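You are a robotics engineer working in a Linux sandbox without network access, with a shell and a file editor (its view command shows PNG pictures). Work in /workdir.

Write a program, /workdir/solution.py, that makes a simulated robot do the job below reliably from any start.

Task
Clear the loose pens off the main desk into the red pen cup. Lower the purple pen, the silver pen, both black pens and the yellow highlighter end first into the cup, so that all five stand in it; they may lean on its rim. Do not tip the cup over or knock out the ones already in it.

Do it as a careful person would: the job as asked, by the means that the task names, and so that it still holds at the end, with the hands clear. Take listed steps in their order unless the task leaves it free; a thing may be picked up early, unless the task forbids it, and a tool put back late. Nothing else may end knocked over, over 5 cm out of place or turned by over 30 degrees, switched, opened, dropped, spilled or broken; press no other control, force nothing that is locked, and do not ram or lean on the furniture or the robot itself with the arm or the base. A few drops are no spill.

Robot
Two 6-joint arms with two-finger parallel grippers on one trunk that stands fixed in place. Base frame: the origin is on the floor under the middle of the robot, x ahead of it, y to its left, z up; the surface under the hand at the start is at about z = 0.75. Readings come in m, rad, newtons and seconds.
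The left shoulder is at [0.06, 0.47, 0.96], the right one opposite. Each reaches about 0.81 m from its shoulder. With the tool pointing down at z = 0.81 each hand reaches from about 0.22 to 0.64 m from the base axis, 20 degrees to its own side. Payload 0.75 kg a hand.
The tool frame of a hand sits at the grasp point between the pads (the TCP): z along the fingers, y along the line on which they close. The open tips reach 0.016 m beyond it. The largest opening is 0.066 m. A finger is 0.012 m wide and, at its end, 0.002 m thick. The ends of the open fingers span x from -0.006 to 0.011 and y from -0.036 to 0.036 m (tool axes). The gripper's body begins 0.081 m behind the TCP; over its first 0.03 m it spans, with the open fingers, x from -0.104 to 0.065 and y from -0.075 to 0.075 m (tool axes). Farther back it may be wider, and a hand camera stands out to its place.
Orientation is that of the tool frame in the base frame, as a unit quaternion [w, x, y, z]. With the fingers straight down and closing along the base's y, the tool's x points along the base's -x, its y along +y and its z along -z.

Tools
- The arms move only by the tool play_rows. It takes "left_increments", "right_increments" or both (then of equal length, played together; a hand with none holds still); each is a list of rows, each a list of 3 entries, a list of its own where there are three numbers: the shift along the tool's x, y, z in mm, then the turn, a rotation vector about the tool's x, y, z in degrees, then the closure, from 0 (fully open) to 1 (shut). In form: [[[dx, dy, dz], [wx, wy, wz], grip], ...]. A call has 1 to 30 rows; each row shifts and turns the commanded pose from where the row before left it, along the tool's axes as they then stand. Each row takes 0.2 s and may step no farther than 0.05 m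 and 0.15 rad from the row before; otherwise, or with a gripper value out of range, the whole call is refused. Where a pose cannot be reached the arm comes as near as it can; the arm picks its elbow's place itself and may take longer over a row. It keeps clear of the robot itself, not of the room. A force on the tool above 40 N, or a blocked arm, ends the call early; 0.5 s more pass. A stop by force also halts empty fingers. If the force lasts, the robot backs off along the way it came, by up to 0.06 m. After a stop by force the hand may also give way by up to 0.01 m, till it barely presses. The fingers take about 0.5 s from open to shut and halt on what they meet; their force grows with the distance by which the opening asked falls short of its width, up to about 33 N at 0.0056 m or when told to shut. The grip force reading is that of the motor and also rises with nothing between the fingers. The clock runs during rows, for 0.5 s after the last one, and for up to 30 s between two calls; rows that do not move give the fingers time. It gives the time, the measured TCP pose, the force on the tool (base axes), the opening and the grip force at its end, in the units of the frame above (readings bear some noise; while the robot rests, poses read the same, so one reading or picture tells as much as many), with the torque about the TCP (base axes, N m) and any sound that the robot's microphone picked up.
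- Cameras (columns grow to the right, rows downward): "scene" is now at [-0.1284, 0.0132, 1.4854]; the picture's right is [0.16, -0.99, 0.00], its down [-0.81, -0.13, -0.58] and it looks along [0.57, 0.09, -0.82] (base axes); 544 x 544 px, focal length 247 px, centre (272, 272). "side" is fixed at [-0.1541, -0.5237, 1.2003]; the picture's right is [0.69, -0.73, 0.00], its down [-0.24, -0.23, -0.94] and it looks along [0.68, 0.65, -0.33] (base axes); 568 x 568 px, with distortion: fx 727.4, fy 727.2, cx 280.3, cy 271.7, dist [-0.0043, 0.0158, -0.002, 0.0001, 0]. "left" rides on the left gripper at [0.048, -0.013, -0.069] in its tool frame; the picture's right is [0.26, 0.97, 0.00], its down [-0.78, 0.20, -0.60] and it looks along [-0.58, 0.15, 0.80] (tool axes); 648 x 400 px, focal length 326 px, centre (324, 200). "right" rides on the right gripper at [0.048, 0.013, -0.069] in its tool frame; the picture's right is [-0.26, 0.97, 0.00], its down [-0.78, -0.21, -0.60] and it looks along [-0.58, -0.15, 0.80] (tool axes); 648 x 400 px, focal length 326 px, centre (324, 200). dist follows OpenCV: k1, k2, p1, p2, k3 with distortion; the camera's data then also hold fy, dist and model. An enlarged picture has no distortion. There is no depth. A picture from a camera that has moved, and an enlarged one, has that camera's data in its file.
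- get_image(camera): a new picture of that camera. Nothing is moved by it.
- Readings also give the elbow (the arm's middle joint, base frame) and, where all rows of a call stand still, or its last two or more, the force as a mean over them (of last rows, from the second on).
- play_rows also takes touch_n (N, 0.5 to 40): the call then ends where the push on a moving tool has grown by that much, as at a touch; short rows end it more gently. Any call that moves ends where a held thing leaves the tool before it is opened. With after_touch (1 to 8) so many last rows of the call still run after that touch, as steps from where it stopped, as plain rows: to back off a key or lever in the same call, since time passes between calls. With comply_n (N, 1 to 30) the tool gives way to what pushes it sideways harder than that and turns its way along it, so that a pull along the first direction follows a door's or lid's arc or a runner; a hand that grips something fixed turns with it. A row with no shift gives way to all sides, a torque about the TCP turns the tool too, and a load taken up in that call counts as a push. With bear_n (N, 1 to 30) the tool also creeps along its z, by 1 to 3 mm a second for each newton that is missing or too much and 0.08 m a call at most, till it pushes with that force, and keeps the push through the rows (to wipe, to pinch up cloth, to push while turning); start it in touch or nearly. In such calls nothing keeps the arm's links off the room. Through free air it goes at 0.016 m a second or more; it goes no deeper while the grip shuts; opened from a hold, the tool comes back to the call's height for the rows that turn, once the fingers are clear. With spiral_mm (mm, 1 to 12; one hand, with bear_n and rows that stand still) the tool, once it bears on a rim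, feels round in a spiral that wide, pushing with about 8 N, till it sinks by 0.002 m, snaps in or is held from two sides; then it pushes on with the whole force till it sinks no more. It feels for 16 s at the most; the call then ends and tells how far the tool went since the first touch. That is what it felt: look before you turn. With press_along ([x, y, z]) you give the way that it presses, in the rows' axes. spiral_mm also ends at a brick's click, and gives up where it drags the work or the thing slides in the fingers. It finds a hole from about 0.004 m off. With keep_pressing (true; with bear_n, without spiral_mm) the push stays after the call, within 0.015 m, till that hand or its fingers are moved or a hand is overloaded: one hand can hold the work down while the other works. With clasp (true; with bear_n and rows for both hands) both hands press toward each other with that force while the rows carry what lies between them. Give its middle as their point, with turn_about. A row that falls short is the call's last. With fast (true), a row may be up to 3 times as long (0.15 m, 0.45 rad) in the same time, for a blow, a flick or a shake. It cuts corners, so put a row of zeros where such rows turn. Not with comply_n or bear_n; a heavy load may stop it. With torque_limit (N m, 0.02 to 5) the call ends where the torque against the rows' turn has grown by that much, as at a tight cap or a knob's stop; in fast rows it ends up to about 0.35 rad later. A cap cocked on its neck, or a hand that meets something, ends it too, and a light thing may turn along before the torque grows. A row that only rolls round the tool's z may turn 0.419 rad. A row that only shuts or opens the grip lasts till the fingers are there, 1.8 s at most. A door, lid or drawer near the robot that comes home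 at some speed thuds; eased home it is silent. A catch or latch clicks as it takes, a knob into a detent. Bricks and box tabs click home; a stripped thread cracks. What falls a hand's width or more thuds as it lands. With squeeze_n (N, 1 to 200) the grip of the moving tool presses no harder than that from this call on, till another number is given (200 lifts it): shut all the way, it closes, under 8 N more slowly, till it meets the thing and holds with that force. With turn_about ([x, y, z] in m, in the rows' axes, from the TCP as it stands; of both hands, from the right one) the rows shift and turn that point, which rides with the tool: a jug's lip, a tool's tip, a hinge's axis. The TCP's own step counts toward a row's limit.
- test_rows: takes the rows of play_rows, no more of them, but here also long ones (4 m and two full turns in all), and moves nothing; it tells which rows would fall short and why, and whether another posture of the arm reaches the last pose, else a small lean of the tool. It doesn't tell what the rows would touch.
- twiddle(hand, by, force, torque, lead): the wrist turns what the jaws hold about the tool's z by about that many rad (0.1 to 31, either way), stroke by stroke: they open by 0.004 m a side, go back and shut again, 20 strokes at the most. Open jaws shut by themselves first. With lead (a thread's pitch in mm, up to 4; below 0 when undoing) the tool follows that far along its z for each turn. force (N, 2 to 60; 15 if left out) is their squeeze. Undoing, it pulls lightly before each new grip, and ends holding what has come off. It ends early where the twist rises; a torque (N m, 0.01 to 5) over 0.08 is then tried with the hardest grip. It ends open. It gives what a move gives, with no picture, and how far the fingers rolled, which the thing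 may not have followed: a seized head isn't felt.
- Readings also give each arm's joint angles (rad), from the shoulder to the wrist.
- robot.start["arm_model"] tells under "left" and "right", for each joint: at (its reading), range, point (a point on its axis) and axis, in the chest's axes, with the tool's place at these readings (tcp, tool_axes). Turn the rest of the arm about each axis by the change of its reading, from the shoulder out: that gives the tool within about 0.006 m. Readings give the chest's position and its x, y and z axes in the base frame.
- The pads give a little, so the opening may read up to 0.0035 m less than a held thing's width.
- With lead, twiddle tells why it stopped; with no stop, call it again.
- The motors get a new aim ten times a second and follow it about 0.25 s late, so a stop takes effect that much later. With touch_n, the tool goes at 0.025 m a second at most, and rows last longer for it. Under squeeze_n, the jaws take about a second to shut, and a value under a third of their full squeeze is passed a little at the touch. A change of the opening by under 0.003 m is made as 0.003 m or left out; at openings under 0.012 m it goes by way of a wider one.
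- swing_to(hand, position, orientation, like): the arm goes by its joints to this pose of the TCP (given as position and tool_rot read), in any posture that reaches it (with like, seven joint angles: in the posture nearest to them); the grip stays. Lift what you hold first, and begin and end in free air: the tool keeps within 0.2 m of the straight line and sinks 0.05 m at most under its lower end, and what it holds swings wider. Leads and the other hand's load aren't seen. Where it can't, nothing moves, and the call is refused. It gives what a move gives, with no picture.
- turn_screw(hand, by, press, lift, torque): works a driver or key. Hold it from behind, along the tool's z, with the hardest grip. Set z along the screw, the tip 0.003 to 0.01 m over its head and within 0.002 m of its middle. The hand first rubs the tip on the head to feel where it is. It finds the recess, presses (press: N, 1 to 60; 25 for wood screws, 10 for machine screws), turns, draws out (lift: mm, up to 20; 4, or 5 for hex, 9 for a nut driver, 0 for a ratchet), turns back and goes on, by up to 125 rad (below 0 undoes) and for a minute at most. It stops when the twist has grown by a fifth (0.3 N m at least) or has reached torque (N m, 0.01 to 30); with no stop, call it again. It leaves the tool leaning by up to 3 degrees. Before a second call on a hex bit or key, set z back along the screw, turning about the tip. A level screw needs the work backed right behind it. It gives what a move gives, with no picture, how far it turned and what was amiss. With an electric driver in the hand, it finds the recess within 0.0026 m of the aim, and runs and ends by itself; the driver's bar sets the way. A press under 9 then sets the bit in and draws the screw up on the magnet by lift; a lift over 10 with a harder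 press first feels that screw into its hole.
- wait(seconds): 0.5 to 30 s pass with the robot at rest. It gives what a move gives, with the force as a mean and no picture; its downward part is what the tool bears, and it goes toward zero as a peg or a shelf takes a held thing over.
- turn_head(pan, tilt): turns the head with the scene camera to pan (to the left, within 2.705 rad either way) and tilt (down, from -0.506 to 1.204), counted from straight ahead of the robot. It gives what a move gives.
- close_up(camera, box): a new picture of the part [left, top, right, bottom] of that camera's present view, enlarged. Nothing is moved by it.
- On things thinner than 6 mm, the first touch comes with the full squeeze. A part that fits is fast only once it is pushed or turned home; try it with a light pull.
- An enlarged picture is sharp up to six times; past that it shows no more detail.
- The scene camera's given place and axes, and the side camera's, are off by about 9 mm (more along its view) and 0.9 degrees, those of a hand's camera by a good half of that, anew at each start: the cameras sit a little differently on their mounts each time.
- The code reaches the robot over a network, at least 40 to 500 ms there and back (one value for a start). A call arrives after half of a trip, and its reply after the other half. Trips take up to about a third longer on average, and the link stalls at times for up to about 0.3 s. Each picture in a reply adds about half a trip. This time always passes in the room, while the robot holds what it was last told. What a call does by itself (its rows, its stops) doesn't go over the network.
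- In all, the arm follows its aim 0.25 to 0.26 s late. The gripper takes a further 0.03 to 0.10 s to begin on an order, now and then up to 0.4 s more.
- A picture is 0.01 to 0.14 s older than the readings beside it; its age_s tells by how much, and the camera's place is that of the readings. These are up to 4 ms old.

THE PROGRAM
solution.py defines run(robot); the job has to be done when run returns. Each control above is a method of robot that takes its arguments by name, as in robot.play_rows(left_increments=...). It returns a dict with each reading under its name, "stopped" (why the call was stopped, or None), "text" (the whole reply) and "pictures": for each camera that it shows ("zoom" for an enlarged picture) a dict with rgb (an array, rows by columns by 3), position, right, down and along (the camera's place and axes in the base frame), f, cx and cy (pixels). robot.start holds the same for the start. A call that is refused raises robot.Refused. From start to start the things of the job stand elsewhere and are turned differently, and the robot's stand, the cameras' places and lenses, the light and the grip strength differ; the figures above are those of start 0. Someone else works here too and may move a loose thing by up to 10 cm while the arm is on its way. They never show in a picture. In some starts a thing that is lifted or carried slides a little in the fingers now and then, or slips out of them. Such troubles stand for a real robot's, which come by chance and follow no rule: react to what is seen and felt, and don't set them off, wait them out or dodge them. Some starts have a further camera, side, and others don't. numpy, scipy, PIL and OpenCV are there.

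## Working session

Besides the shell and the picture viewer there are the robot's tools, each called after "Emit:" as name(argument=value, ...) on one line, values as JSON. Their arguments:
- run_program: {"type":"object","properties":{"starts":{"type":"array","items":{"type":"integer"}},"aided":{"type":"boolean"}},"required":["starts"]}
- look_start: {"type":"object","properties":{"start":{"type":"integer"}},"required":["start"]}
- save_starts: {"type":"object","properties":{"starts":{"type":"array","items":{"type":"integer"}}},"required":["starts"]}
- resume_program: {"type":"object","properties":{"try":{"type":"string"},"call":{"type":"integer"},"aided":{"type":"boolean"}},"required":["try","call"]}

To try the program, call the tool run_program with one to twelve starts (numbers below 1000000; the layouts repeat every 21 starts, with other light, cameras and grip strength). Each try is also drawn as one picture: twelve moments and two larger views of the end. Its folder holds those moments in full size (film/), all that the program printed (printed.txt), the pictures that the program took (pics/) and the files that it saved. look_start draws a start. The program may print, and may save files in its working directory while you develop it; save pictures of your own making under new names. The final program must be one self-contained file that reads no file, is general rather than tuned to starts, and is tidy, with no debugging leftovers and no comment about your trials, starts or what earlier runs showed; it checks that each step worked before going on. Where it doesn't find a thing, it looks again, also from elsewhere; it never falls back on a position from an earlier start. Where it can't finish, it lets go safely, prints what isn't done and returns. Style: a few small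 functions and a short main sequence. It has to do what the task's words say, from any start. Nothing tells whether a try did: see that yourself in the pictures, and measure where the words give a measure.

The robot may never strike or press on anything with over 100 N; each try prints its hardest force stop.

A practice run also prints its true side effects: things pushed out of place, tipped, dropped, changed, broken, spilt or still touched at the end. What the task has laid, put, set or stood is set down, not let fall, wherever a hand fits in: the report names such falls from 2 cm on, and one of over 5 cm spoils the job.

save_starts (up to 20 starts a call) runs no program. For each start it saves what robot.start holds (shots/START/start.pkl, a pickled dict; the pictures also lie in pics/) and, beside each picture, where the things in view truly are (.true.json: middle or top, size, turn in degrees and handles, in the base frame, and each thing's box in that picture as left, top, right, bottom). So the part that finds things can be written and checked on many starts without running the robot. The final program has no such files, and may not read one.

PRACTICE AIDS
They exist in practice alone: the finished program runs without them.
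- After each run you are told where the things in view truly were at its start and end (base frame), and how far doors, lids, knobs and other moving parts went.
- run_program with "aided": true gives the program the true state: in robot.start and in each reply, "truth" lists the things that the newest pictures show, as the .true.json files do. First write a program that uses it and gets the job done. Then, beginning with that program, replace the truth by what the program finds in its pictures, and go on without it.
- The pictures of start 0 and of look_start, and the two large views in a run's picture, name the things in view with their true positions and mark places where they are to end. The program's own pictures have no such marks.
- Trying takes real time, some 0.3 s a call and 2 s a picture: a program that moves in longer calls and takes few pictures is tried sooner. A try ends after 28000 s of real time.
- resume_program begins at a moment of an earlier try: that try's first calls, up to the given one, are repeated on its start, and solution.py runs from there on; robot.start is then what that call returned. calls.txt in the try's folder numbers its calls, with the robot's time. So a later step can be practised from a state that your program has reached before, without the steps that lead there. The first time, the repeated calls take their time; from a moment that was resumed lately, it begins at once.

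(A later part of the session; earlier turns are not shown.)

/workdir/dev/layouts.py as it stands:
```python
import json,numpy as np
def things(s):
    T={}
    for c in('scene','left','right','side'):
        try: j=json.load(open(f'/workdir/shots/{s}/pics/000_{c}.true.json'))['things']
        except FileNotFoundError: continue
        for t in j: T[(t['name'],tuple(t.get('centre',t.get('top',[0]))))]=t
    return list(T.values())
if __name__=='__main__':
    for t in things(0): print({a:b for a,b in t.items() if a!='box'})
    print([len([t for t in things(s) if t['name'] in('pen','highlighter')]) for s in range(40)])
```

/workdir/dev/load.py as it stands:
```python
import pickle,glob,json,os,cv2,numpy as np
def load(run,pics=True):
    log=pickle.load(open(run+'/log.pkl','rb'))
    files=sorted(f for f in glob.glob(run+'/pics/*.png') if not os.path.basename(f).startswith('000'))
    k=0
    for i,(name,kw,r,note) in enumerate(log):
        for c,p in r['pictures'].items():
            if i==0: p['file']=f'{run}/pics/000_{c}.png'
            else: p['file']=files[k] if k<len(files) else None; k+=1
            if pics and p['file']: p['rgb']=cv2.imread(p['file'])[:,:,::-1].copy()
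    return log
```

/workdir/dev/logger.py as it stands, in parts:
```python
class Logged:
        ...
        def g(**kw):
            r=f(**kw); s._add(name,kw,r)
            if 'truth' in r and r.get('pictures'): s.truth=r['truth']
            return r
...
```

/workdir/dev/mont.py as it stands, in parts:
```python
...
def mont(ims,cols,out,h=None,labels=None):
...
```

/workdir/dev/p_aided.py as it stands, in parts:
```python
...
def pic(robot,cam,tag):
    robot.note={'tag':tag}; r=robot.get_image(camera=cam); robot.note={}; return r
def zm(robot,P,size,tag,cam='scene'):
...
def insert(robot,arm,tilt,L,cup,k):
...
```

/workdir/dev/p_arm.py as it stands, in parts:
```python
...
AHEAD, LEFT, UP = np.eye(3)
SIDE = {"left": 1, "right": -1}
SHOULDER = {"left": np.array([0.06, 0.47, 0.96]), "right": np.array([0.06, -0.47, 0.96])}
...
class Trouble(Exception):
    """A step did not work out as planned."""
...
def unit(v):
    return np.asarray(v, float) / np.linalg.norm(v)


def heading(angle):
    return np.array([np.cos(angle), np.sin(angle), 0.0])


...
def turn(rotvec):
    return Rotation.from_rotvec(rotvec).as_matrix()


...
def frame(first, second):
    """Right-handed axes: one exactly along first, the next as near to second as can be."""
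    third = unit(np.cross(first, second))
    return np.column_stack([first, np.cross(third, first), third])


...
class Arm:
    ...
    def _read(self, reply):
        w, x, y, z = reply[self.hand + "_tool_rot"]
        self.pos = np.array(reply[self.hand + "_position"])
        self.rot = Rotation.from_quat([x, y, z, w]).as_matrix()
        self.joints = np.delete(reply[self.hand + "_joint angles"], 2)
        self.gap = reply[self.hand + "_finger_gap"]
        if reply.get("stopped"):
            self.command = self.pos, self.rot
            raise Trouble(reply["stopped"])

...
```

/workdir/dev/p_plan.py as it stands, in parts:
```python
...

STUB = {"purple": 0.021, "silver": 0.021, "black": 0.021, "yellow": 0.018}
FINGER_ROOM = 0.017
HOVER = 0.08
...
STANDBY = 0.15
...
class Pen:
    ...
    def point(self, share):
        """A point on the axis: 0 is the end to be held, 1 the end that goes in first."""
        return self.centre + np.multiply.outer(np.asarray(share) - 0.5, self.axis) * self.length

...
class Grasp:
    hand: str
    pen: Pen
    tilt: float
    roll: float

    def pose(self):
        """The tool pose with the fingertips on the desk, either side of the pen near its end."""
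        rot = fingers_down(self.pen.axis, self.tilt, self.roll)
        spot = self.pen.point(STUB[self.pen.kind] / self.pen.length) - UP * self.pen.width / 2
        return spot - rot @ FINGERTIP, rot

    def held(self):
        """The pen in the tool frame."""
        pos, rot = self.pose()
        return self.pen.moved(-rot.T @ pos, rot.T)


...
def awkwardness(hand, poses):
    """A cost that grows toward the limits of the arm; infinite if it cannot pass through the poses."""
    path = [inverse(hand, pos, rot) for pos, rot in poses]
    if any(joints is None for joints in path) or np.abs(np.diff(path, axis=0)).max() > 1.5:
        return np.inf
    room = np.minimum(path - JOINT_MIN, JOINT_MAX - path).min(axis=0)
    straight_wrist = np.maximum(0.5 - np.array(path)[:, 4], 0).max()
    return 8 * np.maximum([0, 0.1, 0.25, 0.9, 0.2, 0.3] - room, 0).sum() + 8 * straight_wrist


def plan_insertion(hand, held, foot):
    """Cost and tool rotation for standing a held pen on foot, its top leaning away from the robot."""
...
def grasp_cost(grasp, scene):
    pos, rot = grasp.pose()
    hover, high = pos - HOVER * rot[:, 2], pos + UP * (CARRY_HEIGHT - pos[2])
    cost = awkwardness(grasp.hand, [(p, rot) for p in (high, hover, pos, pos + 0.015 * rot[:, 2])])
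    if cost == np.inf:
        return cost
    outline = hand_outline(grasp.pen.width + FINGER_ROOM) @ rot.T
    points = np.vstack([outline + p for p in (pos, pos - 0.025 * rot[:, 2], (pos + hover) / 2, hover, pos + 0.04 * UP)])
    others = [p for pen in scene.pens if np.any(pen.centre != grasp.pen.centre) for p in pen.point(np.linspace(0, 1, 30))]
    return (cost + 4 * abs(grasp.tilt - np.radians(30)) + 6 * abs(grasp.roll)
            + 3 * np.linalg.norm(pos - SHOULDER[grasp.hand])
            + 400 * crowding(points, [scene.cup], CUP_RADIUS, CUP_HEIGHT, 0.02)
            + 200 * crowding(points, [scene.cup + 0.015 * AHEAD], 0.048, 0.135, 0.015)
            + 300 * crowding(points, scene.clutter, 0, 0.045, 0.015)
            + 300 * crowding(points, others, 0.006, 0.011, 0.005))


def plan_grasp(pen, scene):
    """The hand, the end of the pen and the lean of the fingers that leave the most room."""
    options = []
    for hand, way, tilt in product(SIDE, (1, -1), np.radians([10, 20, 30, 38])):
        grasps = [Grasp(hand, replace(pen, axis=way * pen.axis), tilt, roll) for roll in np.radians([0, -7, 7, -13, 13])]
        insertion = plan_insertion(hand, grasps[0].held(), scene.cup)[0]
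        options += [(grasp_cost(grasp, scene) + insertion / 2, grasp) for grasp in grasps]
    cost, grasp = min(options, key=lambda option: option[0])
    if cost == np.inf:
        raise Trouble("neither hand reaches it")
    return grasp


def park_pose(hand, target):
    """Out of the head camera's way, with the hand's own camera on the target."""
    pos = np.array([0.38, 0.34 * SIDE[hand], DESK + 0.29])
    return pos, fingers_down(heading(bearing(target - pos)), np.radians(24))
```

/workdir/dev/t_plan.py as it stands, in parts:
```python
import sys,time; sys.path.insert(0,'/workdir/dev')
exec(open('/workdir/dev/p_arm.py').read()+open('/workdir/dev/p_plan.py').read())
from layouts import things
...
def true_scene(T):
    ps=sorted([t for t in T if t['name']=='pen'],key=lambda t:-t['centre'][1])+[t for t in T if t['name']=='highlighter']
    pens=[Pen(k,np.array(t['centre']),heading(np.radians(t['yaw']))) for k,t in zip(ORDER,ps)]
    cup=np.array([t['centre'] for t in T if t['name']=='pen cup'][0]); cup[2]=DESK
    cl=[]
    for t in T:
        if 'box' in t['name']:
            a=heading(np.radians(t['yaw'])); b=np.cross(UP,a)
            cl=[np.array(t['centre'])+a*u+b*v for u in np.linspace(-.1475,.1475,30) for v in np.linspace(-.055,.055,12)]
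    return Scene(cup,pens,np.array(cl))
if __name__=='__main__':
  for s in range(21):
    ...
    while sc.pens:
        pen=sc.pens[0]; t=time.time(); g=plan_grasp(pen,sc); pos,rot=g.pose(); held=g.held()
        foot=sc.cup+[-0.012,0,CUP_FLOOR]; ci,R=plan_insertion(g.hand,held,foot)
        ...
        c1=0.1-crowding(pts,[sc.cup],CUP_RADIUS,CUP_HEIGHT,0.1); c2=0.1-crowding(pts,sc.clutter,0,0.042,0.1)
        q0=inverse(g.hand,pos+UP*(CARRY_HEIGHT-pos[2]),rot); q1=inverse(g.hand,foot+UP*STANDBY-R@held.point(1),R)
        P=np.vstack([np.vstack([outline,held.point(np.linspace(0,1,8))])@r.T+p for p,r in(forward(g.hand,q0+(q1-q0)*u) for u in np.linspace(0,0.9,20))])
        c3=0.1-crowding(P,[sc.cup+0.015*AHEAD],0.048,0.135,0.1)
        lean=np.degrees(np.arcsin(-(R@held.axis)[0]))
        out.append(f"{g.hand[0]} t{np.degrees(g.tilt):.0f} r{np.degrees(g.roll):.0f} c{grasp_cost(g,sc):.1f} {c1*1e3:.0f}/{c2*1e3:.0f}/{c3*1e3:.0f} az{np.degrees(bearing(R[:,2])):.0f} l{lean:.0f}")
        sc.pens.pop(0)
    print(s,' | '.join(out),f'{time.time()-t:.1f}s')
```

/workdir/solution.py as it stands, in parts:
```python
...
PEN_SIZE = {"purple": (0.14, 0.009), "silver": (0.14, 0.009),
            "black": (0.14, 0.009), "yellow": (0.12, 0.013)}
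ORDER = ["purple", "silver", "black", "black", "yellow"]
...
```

View /workdir/v/a.png

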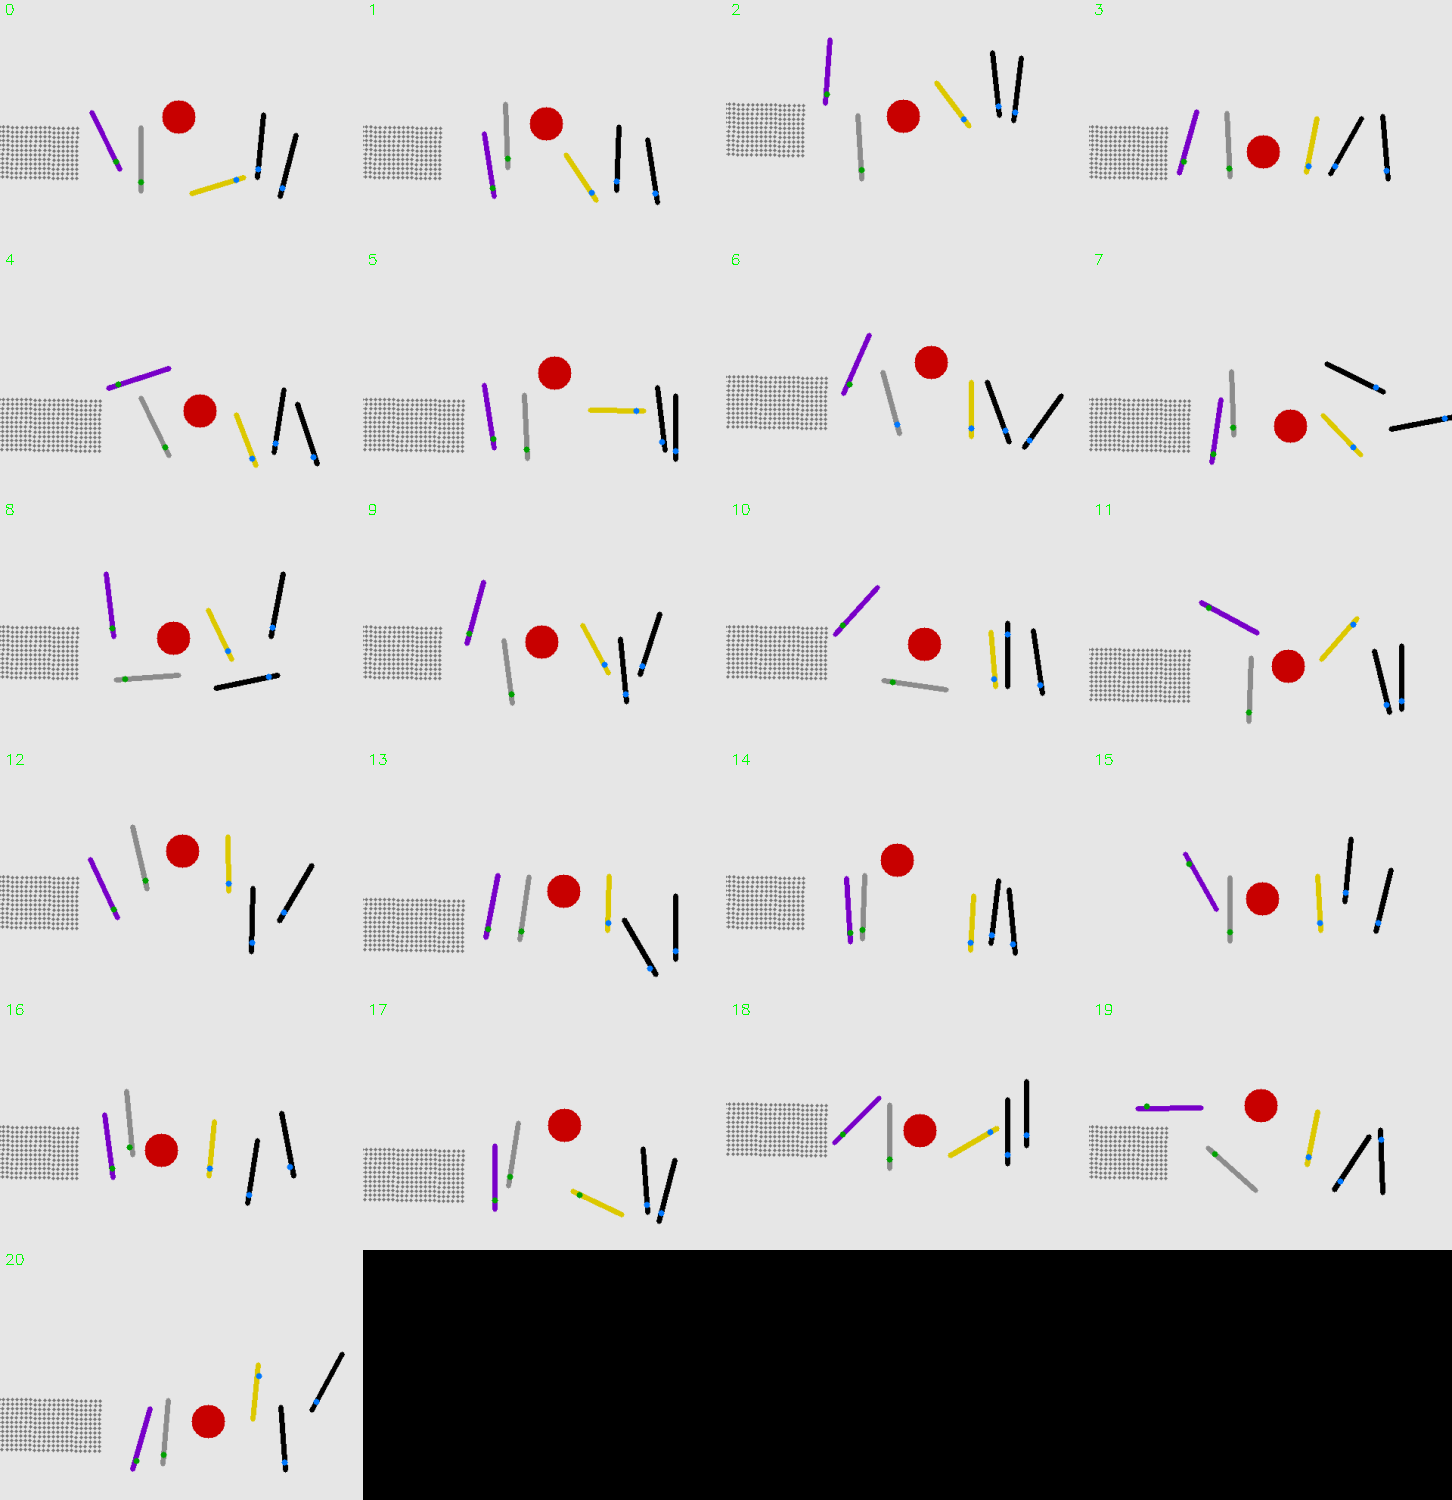

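```bash
cd /workdir; python3 - <<'E'
s=open('dev/p_plan.py').read()
s=s.replace('''STUB = {"purple": 0.021, "silver": 0.021, "black": 0.021, "yellow": 0.018}
''','''STUBS = {"purple": (0.021, 0.033, 0.045), "silver": (0.021, 0.033, 0.045), "black": (0.021, 0.033, 0.045),
         "yellow": (0.018, 0.028)}
''')
s=s.replace('''    pen: Pen
    tilt: float
''','''    pen: Pen
    stub: float
    tilt: float
''')
s=s.replace("STUB[self.pen.kind] / self.pen.length","self.stub / self.pen.length")
s=s.replace('''    return (cost + 4 * abs(grasp.tilt - np.radians(30)) + 6 * abs(grasp.roll)
            + 3 * np.linalg.norm(pos - SHOULDER[grasp.hand])''','''    return (cost + 4 * abs(grasp.tilt - np.radians(30)) + 60 * grasp.roll ** 2 + 100 * grasp.stub
            + 3 * np.linalg.norm(pos - SHOULDER[grasp.hand])''')
a=s.index('def plan_grasp'); b=s.index('def park_pose')
s=s[:a]+'''def plan_grasp(pens, scene):
    """The pen, the hand, the place on the pen and the lean of the fingers that leave the most room."""
    options = []
    for pen, hand, way, tilt in product(pens, SIDE, (1, -1), np.radians([10, 20, 30, 38])):
        grasps = [Grasp(hand, replace(pen, axis=way * pen.axis), stub, tilt, roll)
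                  for stub in STUBS[pen.kind] for roll in np.radians([0, -7, 7, -13, 13])]
        insertion = plan_insertion(hand, grasps[0].held(), scene.cup)[0]
        options += [(grasp_cost(grasp, scene) + insertion / 2, grasp) for grasp in grasps]
    cost, grasp = min(options, key=lambda option: option[0])
    if cost == np.inf:
        raise Trouble("neither hand reaches it")
    return grasp


'''+s[b:]
s=s.replace("np.maximum(0.5 - np.array(path)[:, 4], 0)","np.maximum(0.45 - np.array(path)[:, 4], 0)")
open('dev/p_plan.py','w').write(s)
s=open('dev/t_plan.py').read()
s=s.replace("pen=sc.pens[0]; t=time.time(); g=plan_grasp(pen,sc);","pen=sc.pens[0]; t=time.time(); g=plan_grasp([p for p in sc.pens if p.kind==pen.kind],sc);")
s=s.replace("sc.pens.pop(0)","sc.pens=[p for p in sc.pens if np.any(p.centre!=g.pen.centre)]")
s=s.replace("foot+UP*STANDBY-R@held.point(1),R)","foot+UP*(STANDBY+0.01)-R@held.point(1)-0.08*unit((foot-SHOULDER[g.hand])*[1,1,0]),R)")
s=s.replace("t{np.degrees(g.tilt):.0f}","s{g.stub*1e3:.0f} t{np.degrees(g.tilt):.0f}").replace(" l{lean:.0f}"," l{lean:.0f} w{q1[4]:.1f}").replace("np.linspace(0,0.9,20)","np.linspace(0,1,20)").replace(" c{grasp_cost(g,sc):.1f}","")
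open('dev/t_plan.py','w').write(s)
E
python3 dev/t_plan.py | sed 's/ s21//g; s/ r0//g; s/ l12//g'
```

```text
0 l t30 66/57/60 az-73 w0.7 | l t30 96/88/60 az-73 w0.7 | r t30 100/100/60 az73 w0.7 | r t30 100/100/60 az73 w0.7 | r s18 t30 100/100/40 az73 w0.7 0.4s
1 l t30 100/87/60 az-73 w0.7 | l t30 53/84/58 az-73 w0.7 | r t30 100/100/59 az73 w0.7 | r t38 100/100/59 az75 w0.8 | r s18 t20 93/100/56 az70 w0.6 0.2s
2 l t30 r7 50/17/53 az-73 w0.7 | l t30 85/95/60 az-73 w0.7 | r t30 100/100/58 az73 w0.7 | r t30 99/100/56 az73 w0.7 | r s18 t30 71/100/50 az73 w0.7 0.2s
3 l t20 r7 75/5/58 az-70 w0.6 | l t38 18/85/47 az-75 w0.8 | r t30 42/100/58 az82 w0.8 | r t38 100/100/58 az75 w0.7 | r s18 t38 r7 21/100/57 az75 w0.7 0.3s
4 l t20 96/20/40 az-80 w0.7 | l t30 28/100/58 az-82 w0.7 | r t30 82/100/59 az73 w0.6 | r t30 r-7 100/100/59 az73 w0.6 | r s18 t30 r-7 81/100/56 az73 w0.6 0.3s
5 l t30 100/36/60 az-73 w0.7 | l t30 100/89/60 az-73 w0.7 | r t30 100/100/35 az73 w0.7 | r t38 100/100/60 az75 w0.8 | r s18 t30 100/100/55 az73 w0.7 0.3s
6 l t10 r7 79/16/40 az-68 w0.6 | r t30 90/100/-7 az73 w0.8 | r t30 100/100/60 az73 w0.8 | r t10 100/100/60 az68 w0.7 | r s18 t30 99/100/60 az73 w0.7 0.3s
7 l t30 97/25/57 az-82 w0.7 | l t38 21/37/57 az-85 w0.8 | r t30 100/100/54 az73 w0.5 | r t30 100/100/47 az73 w0.5 | r s18 t10 41/100/41 az27 w0.6 0.2s
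8 l t30 r-7 28/22/56 az-73 w0.7 | l t30 77/14/39 az-73 w0.7 | r t30 100/100/55 az73 w0.6 | r t30 99/100/58 az73 w0.6 | r s18 t30 61/100/55 az73 w0.6 0.2s
9 l t20 53/22/49 az-70 w0.6 | l t30 73/100/55 az-73 w0.7 | r t30 100/100/59 az73 w0.6 | r t30 100/100/59 az73 w0.6 | r s18 t20 66/100/47 az70 w0.5 0.2s
10 l s33 t20 85/15/41 az-70 w0.5 | l t30 41/53/29 az-73 w0.6 | r t38 r-7 100/100/59 az75 w0.8 | r t10 72/100/36 az78 w0.8 | r s18 t30 95/100/59 az73 w0.6 0.3s
11 l t30 r7 100/52/34 az-82 w0.7 | l t30 73/89/52 az-82 w0.7 | r t38 100/100/58 az75 w0.7 | r t30 100/100/58 az73 w0.6 | r s18 t30 r-7 100/100/36 az73 w0.5 0.3s
12 l t30 99/51/61 az-62 w0.6 | l t30 29/96/58 az-62 w0.6 | r t30 100/100/60 az62 w0.6 | r t30 100/100/60 az62 w0.6 | r s18 t30 57/100/59 az62 w0.6 0.2s
13 l t20 100/15/59 az-70 w0.5 | l t30 70/58/50 az-73 w0.6 | r t38 100/100/59 az75 w0.8 | r t10 100/100/59 az78 w0.9 | r s18 t30 53/100/59 az73 w0.6 0.3s
14 l t30 100/70/61 az-62 w0.6 | l t30 100/80/57 az-62 w0.6 | r t30 100/100/59 az68 l6 w0.6 | r t30 100/100/59 az68 l6 w0.6 | r s18 t30 100/100/59 az73 w0.7 0.3s
15 l t10 r7 78/100/35 az-78 w0.9 | l t30 43/100/47 az-73 w0.7 | r t30 100/100/58 az73 w0.6 | r t30 70/100/57 az73 w0.6 | r s18 t30 56/100/58 az82 w0.7 0.1s
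16 l t30 23/46/60 az-73 w0.7 | l t38 r-13 4/40/41 az-75 w0.8 | r t30 100/100/58 az82 w0.7 | r t30 r-7 100/100/58 az82 w0.7 | r s18 t30 24/100/57 az82 w0.7 0.3s
17 l t30 100/39/59 az-73 w0.7 | l t30 96/39/59 az-73 w0.7 | r t30 100/100/36 az73 w0.7 | r t30 100/100/60 az73 w0.7 | l s18 t30 21/100/26 az-73 w0.6 0.3s
18 l t10 68/5/35 az-78 w0.8 | l t30 33/88/40 az-73 w0.7 | r t30 100/100/60 az73 w0.7 | r t20 100/100/58 az70 w0.6 | r s18 t30 89/100/35 az73 w0.6 0.3s
19 l t30 r-7 100/12/54 az-62 w0.6 | l t30 39/23/29 az-62 w0.6 | r t20 100/100/60 az70 w0.6 | r t20 100/100/60 az70 w0.6 | r s18 t30 85/100/60 az68 l6 w0.6 0.2s
20 l t30 100/49/57 az-82 w0.7 | l t30 61/86/57 az-82 w0.7 | r t30 100/100/58 az73 w0.6 | r t30 100/100/58 az73 w0.6 | r s28 t10 r-7 62/100/43 az78 w0.9 0.2s
```

```bash
cd /workdir; cat > dev/p_see.py <<'E'
# ---------------------------------------------------------------- seeing

CELL = 0.001
MOUNT_SHIFTS = np.array([(x, y, 0) for x, y in product(np.arange(-0.01, 0.0101, 0.0005), repeat=2)])


def project(picture, points):
    rays = points - picture["position"]
    flat = np.stack([rays @ picture["right"], rays @ picture["down"]], axis=-1)
    return [picture["cx"], picture["cy"]] + picture["f"] * flat / np.maximum(rays @ picture["along"], 1e-3)[..., None]


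def develop(picture):
    """Add the logarithm of the colours, in which light and exposure are mere offsets."""
    return {**picture, "log": np.log(cv2.GaussianBlur(picture["rgb"].astype(np.float32), (0, 0), 0.7) + 12)}


def sample(picture, pixels):
    """Log colours at a grid of pixel places; NaN where the picture does not show them."""
    return cv2.remap(picture["log"], (pixels - 0.5).astype(np.float32), None, cv2.INTER_LINEAR,
                     borderValue=(np.nan,) * 3)


def grid(centre, axis, side, reach):
    """Points of a plane: rows step along axis and columns along side, as far as reach says."""
    rows, columns = (np.arange(-round(r / CELL), round(r / CELL) + 1) * CELL for r in reach)
    return centre + rows[:, None, None] * axis + columns[:, None] * side


def finger_outline(arm, side):
    """The edge of one finger as its own camera sees it, in the base frame."""
    outline = np.array([(0.015, 0.018, -0.02), (0.008, 0.0015, 0.016), (-0.004, 0, 0.016), (-0.015, 0.003, -0.02)])
    return arm.pos + (outline + [0, arm.gap / 2, 0]) * [1, side, 1] @ arm.rot.T


def align_to_fingers(picture, arm):
    """Correct the place of a hand camera by where its fingers appear, and blank the fingers out."""
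    shifts = MOUNT_SHIFTS @ arm.rot.T
    for side, first in product((-1, 1), (0, 2)):
        edge = project(picture, np.linspace(*finger_outline(arm, side)[first:first + 2], 14) - shifts[:, None])
        outward = -2 * side * unit(edge[0, -1] - edge[0, 0])[::-1] * [1, -1]
        step = (sample(picture, edge + outward) - sample(picture, edge - outward)).mean(axis=2)
        arm.mount_votes = arm.mount_votes + np.nan_to_num(step).clip(-0.3, 0.6).mean(axis=1)
    picture = {**picture, "position": picture["position"] + shifts[np.argmax(arm.mount_votes)]}
    hidden = np.zeros(picture["log"].shape[:2], np.uint8)
    for side in (-1, 1):
        a, b, c, d = project(picture, finger_outline(arm, side))
        cv2.fillPoly(hidden, [np.int32([b + 6 * (a - b), b, c, c + 6 * (d - c)])], 1)
    picture["log"][cv2.dilate(hidden, np.ones((7, 7))) > 0] = np.nan
    return picture


def ridge(colours, width):
    """How a strip of this width stands out from both of its flanks: strength, tint and the flanks' difference."""
    colours = cv2.sepFilter2D(colours, -1, np.ones(1), np.ones(5) / 5)
    flank, inner = round((width / 2 + 0.003) / CELL), round(width / 3 / CELL)
    one, other = np.roll(colours, flank, axis=1), np.roll(colours, -flank, axis=1)
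    one[:, :flank] = other[:, -flank:] = np.nan
    strips = np.array([np.roll(colours, k, axis=1) for k in (-inner, 0, inner)])
    tints = strips - np.clip(strips, np.minimum(one, other), np.maximum(one, other))
    return np.abs(tints).max(axis=3).mean(axis=0), tints.mean(axis=0), np.abs(one - other).max(axis=2)


def evidence(colours, kind):
    """From 0 to 1: how much each place looks like a piece of such a pen running along the columns."""
    strength, tint, _ = ridge(colours, PEN_SIZE[kind][1])
    red, green, blue = np.moveaxis(tint, 2, 0)
    value = {"purple": (blue - green) / 0.25, "yellow": (green - blue) / 0.4,
             "black": -tint.max(axis=2) / 0.5 - np.ptp(tint, axis=2) / 0.5,
             "silver": strength / 0.08 - np.maximum(strength - 0.4, 0) / 0.04}[kind]
    return np.tanh(np.maximum(value, 0))


def trace_pen(measure, pen, normal, slack, spread):
    """Search a plane for a pen near where it is expected. Gives the score and the pen, placed by its 0 end."""
    best = (0, None, None, None)
    for angle in np.arange(-spread, spread + 0.001, 0.025):
        axis = turn(normal * angle) @ pen.axis
        points = grid(pen.centre, axis, np.cross(normal, axis), (pen.length / 2 + slack + 0.02, slack + 0.012))
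        values = measure(points)
        sums = ndimage.uniform_filter(np.nan_to_num(values), (round(pen.length / CELL), 3), mode="constant")
        row, column = np.unravel_index(sums.argmax(), sums.shape)
        if sums[row, column] > best[0]:
            best = sums[row, column], axis, points[:, column], values[:, column - 1:column + 2].mean(axis=1)
    score, axis, line, values = best
    if line is None:
        return 0, pen, False
    gains = np.cumsum(np.nan_to_num(values - 0.4 * np.nanpercentile(values, 80)))
    last = np.argmax(gains - np.minimum.accumulate(gains))
    first = last - np.argmin(gains[last::-1])
    return score, Pen(pen.kind, line[first] + axis * pen.length / 2, axis), first > 5 and np.isfinite(values[first - 4])


E
cat > dev/t_hand.py <<'E'
import sys,time,types,glob; sys.path.insert(0,'/workdir/dev')
exec(''.join(open(f'/workdir/dev/{f}.py').read() for f in('p_arm','p_plan','p_see')))
from load import load; from mont import mont
np.set_printoptions(precision=3,suppress=True,linewidth=200)
def fake_arm(r,hand,old=None):
    a=old or types.SimpleNamespace(mount_votes=0.0,hand=hand)
    w,x,y,z=r[hand+'_tool_rot']; a.pos=np.array(r[hand+'_position']); a.rot=Rotation.from_quat([x,y,z,w]).as_matrix(); a.gap=r[hand+'_finger_gap']; return a
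def kinds(T):
    ps=sorted([t for t in T if t['name']=='pen'],key=lambda t:-t['centre'][1])
    return list(zip(ORDER,ps))+[('yellow',t) for t in T if t['name']=='highlighter']
if __name__=='__main__':
  ims=[]
  for run in sys.argv[1:]:
    log=load(run); arms={}; K=kinds(log[0][2]['truth']); last=None
    for name,kw,r,n in log:
        if 'left_position' in r: last=r
        if name!='get_image' or kw['camera']=='scene': continue
        hand=kw['camera']; a=arms[hand]=fake_arm(last,hand,arms.get(hand))
        if a.gap<0.02 or a.pos[2]>0.88 or a.rot[2,2]>-0.75: continue
        c=[t for t in r['truth'] if t['name'] in('pen','highlighter') and t['centre'][2]<0.77]
        if not c: continue
        aim=a.pos+a.rot[:,2]*(0.755-a.pos[2])/a.rot[2,2]-0.045*a.rot[:,0]
        t=min(c,key=lambda t:np.linalg.norm(aim-t['centre'])); kind=min(K,key=lambda k:np.linalg.norm(np.subtract(k[1]['centre'],t['centre'])))[0]
        ax=heading(np.radians(t['yaw'])); ax=-ax*np.sign(ax@a.rot[:,0]); pen=Pen(kind,np.array(t['centre']),ax)
        t0=time.time(); pic=align_to_fingers(develop(r['pictures'][hand]),a)
        score,found,seen=trace_pen(lambda p:evidence(sample(pic,project(pic,p)),kind),pen,UP,0.03,0.2)
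        im=pic['rgb'][:,:,::-1].copy(); im[np.isnan(pic['log'][...,0])]//=2; im[np.isnan(pic['log'][...,0]),0]+=60
        uv=project(pic,found.point([0,1])).astype(int); cv2.line(im,tuple(uv[0]),tuple(uv[1]),(0,255,0) if seen else (0,0,255),1); cv2.circle(im,tuple(uv[0]),4,(0,255,0),1)
        cv2.putText(im,f'{kind} {score:.2f}',(180,290),0,0.7,(0,255,255),2); ims.append(im[:300,174:474])
        print(run[-6:],kind,f'{score:.2f}',seen,((found.point(0)-pen.point(0))*1e3).round(),round(np.degrees(np.cross(pen.axis,found.axis)[2]),1),MOUNT_SHIFTS[np.argmax(a.mount_votes)]*1e3,f'{time.time()-t0:.2f}s') if kind=='silver' else 0
  mont(ims,10,'v/a.png',200)
E
python3 dev/t_hand.py runs/007_start0 runs/007_start3
```

```text
start0 silver 0.96 False [-8.  3.  0.] 5.7 [2.  1.5 0. ] 0.23s
start0 silver 1.00 False [-14.   3.   0.] 5.7 [2. 1. 0.] 0.25s
start0 silver 0.99 False [-12.   2.   0.] 7.1 [2. 1. 0.] 0.27s
start0 silver 0.90 True [2. 2. 0.] 5.7 [2. 1. 0.] 0.27s
start3 silver 0.74 False [-6. -7.  0.] -2.9 [ 2.  -3.5  0. ] 0.23s
start3 silver 0.57 True [10.  3.  0.] -0.0 [ 2.  -3.5  0. ] 0.25s
```

View /workdir/v/a.png

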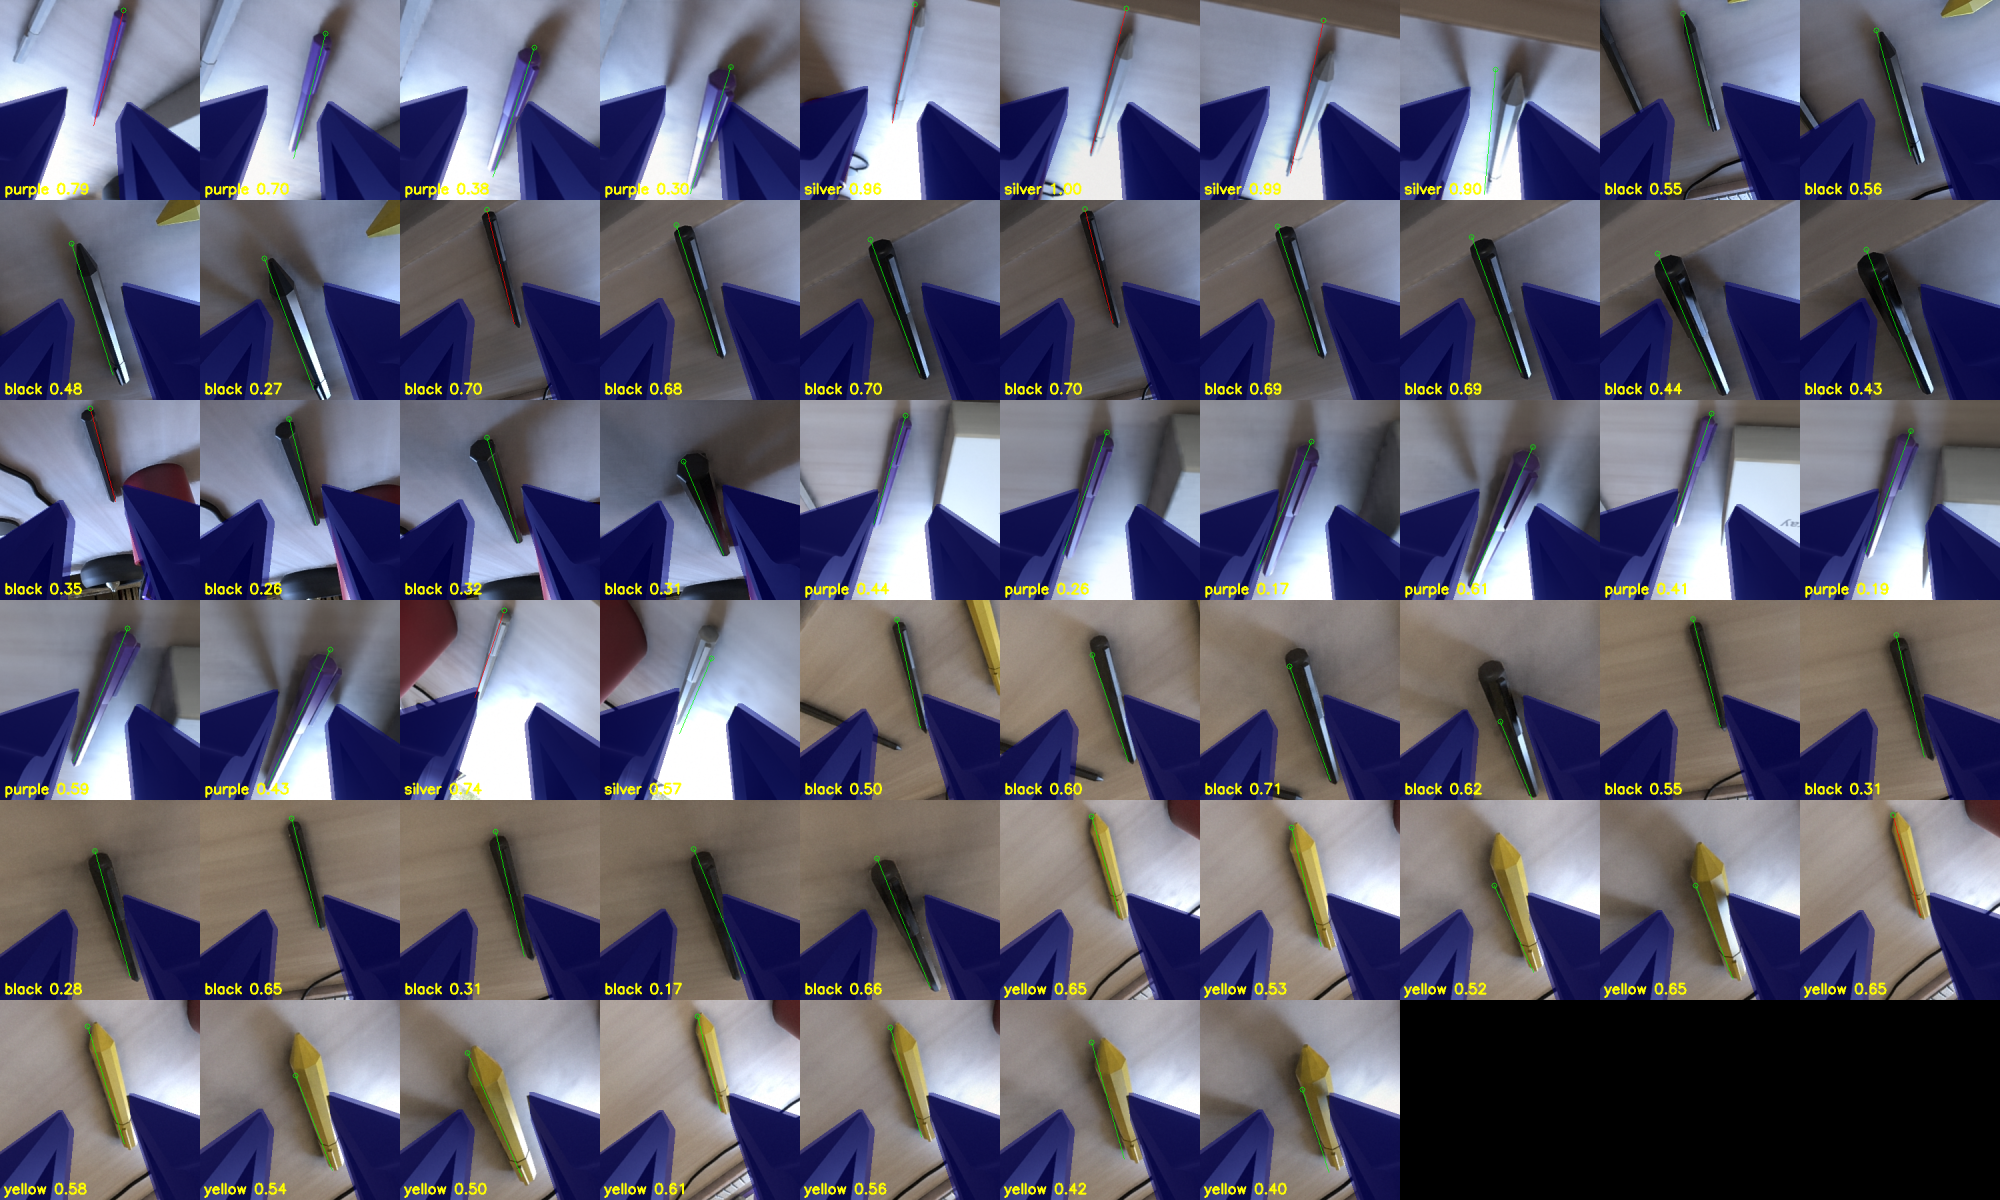

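```bash
cd /workdir; python3 - <<'E'
s=open('dev/p_see.py').read()
a=s.index('def ridge')
s=s[:a]+'''def beside(values, offset):
    """The values that lie offset metres further along the rows."""
    return ndimage.shift(values, [0, -round(offset / CELL)] + [0] * (values.ndim - 2), order=0, cval=np.nan)


def sharp_edges(colours):
    """From 0 to 1: sharp edges that run down the columns. Soft shadows do not count."""
    slope = np.linalg.norm(cv2.sepFilter2D(colours, -1, np.array([-1.0, 0, 1]), np.ones(5) / 5), axis=2)
    sharp = cv2.morphologyEx(np.nan_to_num(slope), cv2.MORPH_TOPHAT, np.ones((1, 5)))
    return np.where(np.isnan(slope), np.nan, sharp / (sharp + 0.08))


def outline_fit(edges, width):
    """High where two edges run a pen's width apart with nothing outside them."""
    near = cv2.dilate(np.nan_to_num(edges), np.ones((1, 3))) / 2 + edges / 2
    pair = [beside(near, side * width / 2) for side in (-1, 1)]
    outside = [np.nan_to_num(beside(near, side * (width / 2 + 0.0035))) for side in (-1, 1)]
    return (pair[0] + pair[1] + 2 * np.minimum(*pair)) / 4 - np.maximum(*outside)


def trace_pen(picture, pen, normal, slack, spread):
    """Search a plane for a pen near where it is expected. Gives the score and the pen, placed by its 0 end."""
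    best = (0, None, None, None)
    for angle in np.arange(-spread, spread + 0.001, 0.02):
        axis = turn(normal * angle) @ pen.axis
        points = grid(pen.centre, axis, np.cross(normal, axis), (pen.length / 2 + slack + 0.02, slack + 0.012))
        edges = sharp_edges(sample(picture, project(picture, points)))
        fit = outline_fit(edges, pen.width)
        size = round(pen.length / CELL), 1
        sums = cv2.blur(np.nan_to_num(fit), size[::-1], borderType=cv2.BORDER_CONSTANT) / (cv2.blur(np.isfinite(fit) * 1.0, size[::-1], borderType=cv2.BORDER_CONSTANT) + 0.3)
        row, column = np.unravel_index(sums.argmax(), sums.shape)
        if sums[row, column] > best[0]:
            half = round(pen.width / 2 / CELL) + 1
            inner = edges[:, column - half:column + half + 1].max(axis=1)
            outer = np.fmin(edges[:, max(column - half - 5, 0):column - half - 1].max(axis=1, initial=0), edges[:, column + half + 2:column + half + 6].max(axis=1, initial=0))
            best = sums[row, column], axis, points[:, column], inner - np.nan_to_num(outer)
    score, axis, line, values = best
    if line is None:
        return 0, pen, False
    gains = np.cumsum(np.nan_to_num(values - 0.5 * np.nanpercentile(values, 75)))
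    last = np.argmax(gains - np.minimum.accumulate(gains))
    first = last - np.argmin(gains[last::-1])
    return score, Pen(pen.kind, line[first] + axis * pen.length / 2, axis), first > 5 and np.isfinite(values[first - 4])


'''
open('dev/p_see.py','w').write(s)
s=open('dev/t_hand.py').read()
s=s.replace("trace_pen(lambda p:evidence(sample(pic,project(pic,p)),kind),pen","trace_pen(pic,pen")
open('dev/t_hand.py','w').write(s)
E
python3 dev/t_hand.py runs/007_start0 runs/007_start3
```

```text
start0 silver 0.25 False [-8.  4.  0.] 4.6 [2.  1.5 0. ] 0.08s
start0 silver 0.29 False [-16.   6.   0.] 4.6 [2. 1. 0.] 0.07s
start0 silver 0.38 False [-13.   6.   0.] 5.7 [2. 1. 0.] 0.07s
start0 silver 0.35 True [-13.   8.   0.] 4.6 [2. 1. 0.] 0.07s
start3 silver 0.24 False [-10.  -5.   0.] -1.1 [ 2.  -3.5  0. ] 0.07s
start3 silver 0.39 False [-17.  -5.   0.] -0.0 [ 2.  -3.5  0. ] 0.07s
```

View /workdir/v/a.png

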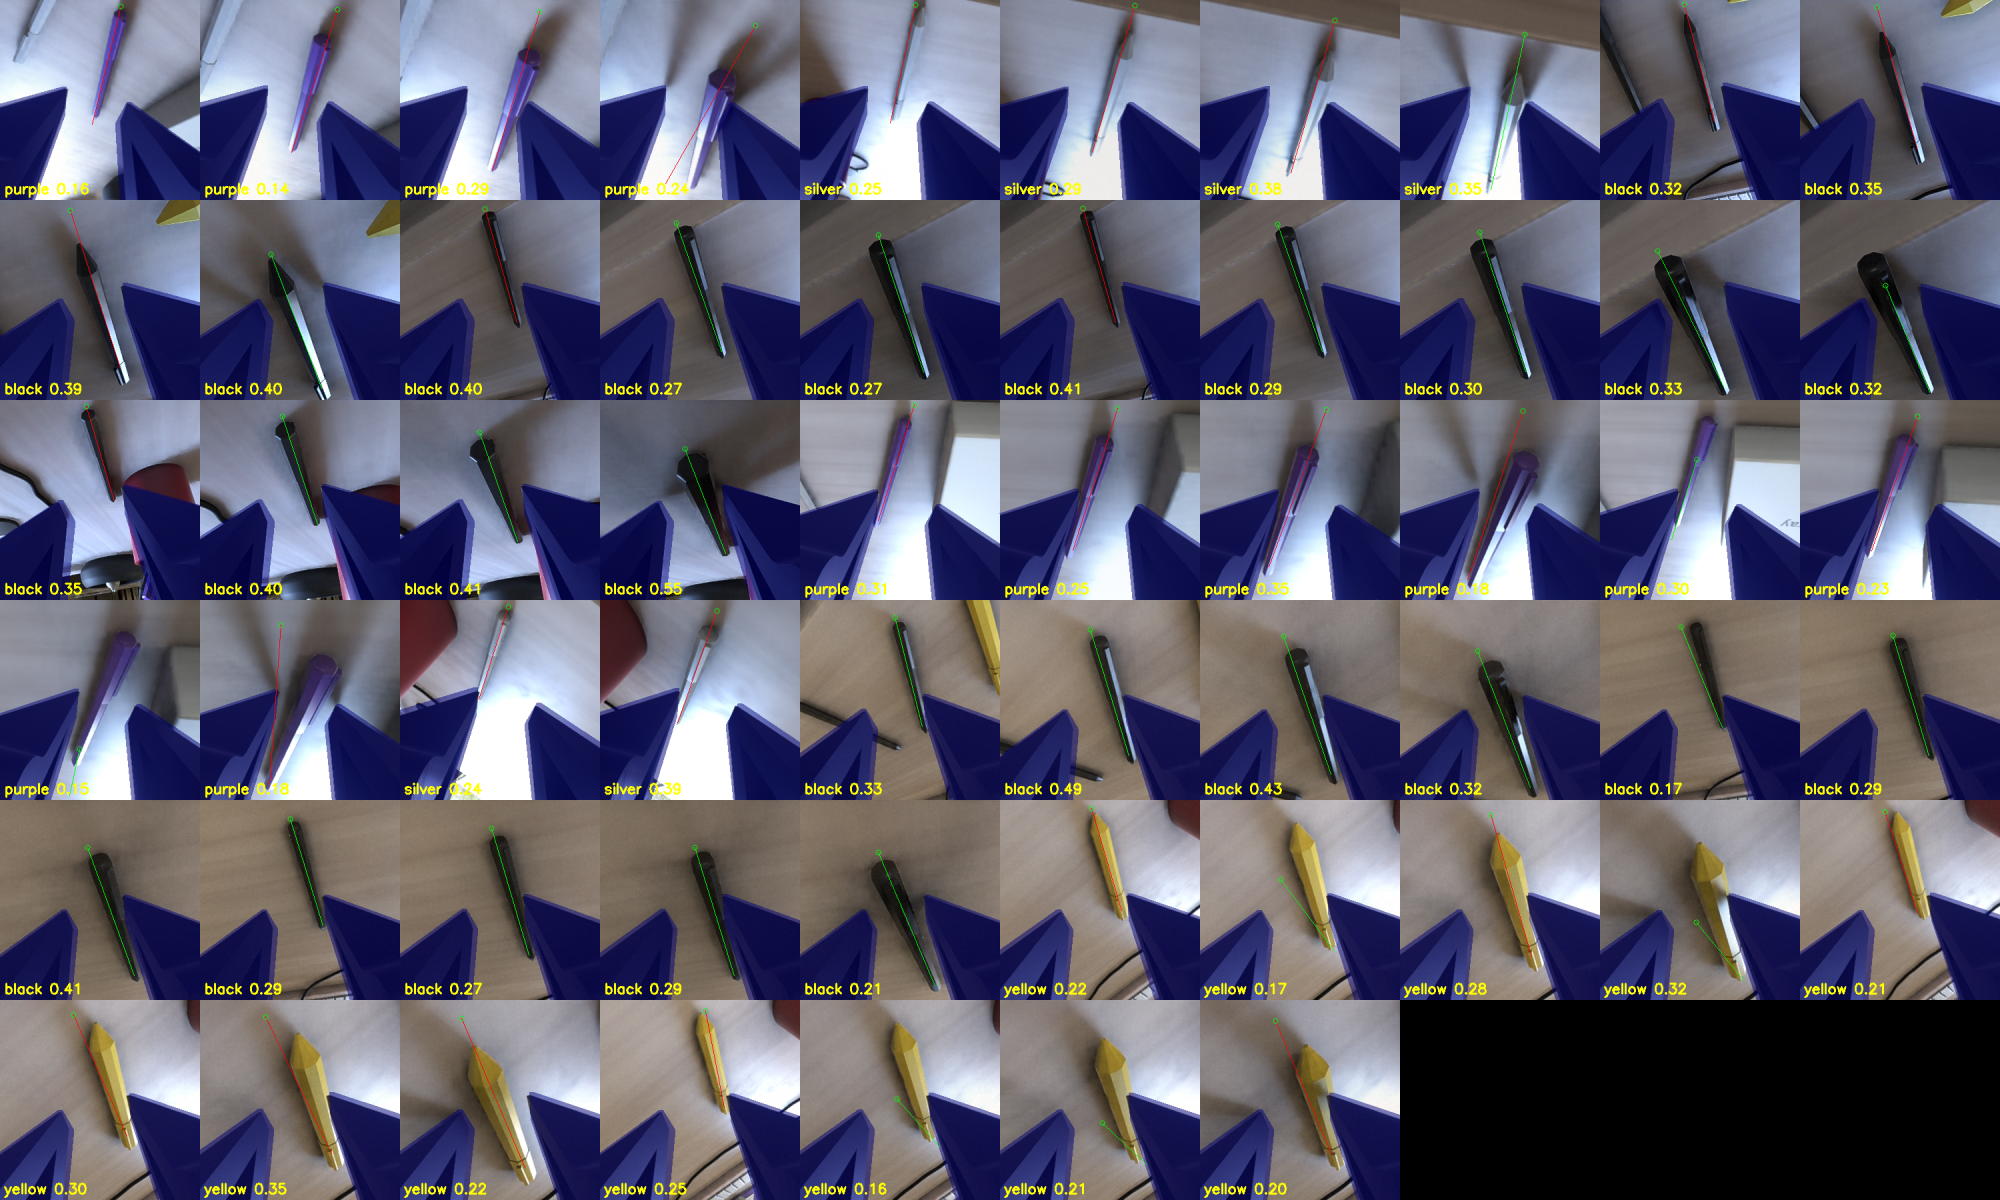

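```bash
cd /workdir; cat > dev/t_hand2.py <<'E'
from t_hand import *
def cases(runs):
  for run in runs:
    log=load(run); arms={}; K=kinds(log[0][2]['truth']); last=None
    for name,kw,r,n in log:
        if 'left_position' in r: last=r
        if name!='get_image' or kw['camera']=='scene': continue
        hand=kw['camera']; a=arms[hand]=fake_arm(last,hand,arms.get(hand))
        if a.gap<0.02 or a.pos[2]>0.88 or a.rot[2,2]>-0.75: continue
        c=[t for t in r['truth'] if t['name'] in('pen','highlighter') and t['centre'][2]<0.77]
        if not c: continue
        aim=a.pos+a.rot[:,2]*(0.755-a.pos[2])/a.rot[2,2]-0.045*a.rot[:,0]
        t=min(c,key=lambda t:np.linalg.norm(aim-t['centre'])); kind=min(K,key=lambda k:np.linalg.norm(np.subtract(k[1]['centre'],t['centre'])))[0]
        ax=heading(np.radians(t['yaw'])); ax=-ax*np.sign(ax@a.rot[:,0])
        yield align_to_fingers(develop(r['pictures'][hand]),a),Pen(kind,np.array(t['centre']),ax),a
if __name__=='__main__':
  ims=[]
  for k,(pic,pen,a) in enumerate(cases(sys.argv[1:])):
    if k not in(0,2,3,4,6,7,10,26,27,32,33,46,47,48): continue
    pts=grid(pen.centre,pen.axis,np.cross(UP,pen.axis),(0.11,0.03)); c=sample(pic,project(pic,pts)); e=sharp_edges(c)
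    im=np.hstack([np.nan_to_num(np.exp(c[...,::-1])-12).clip(0,255),np.repeat(np.nan_to_num(e,nan=0.0)[...,None]*255,3,2)]).astype(np.uint8)
    ims.append(cv2.resize(im,None,fx=2.4,fy=2.4,interpolation=cv2.INTER_NEAREST))
  mont(ims,7,'v/a.png')
E
python3 dev/t_hand2.py runs/007_start0 runs/007_start3
```

```text
(no output)
```

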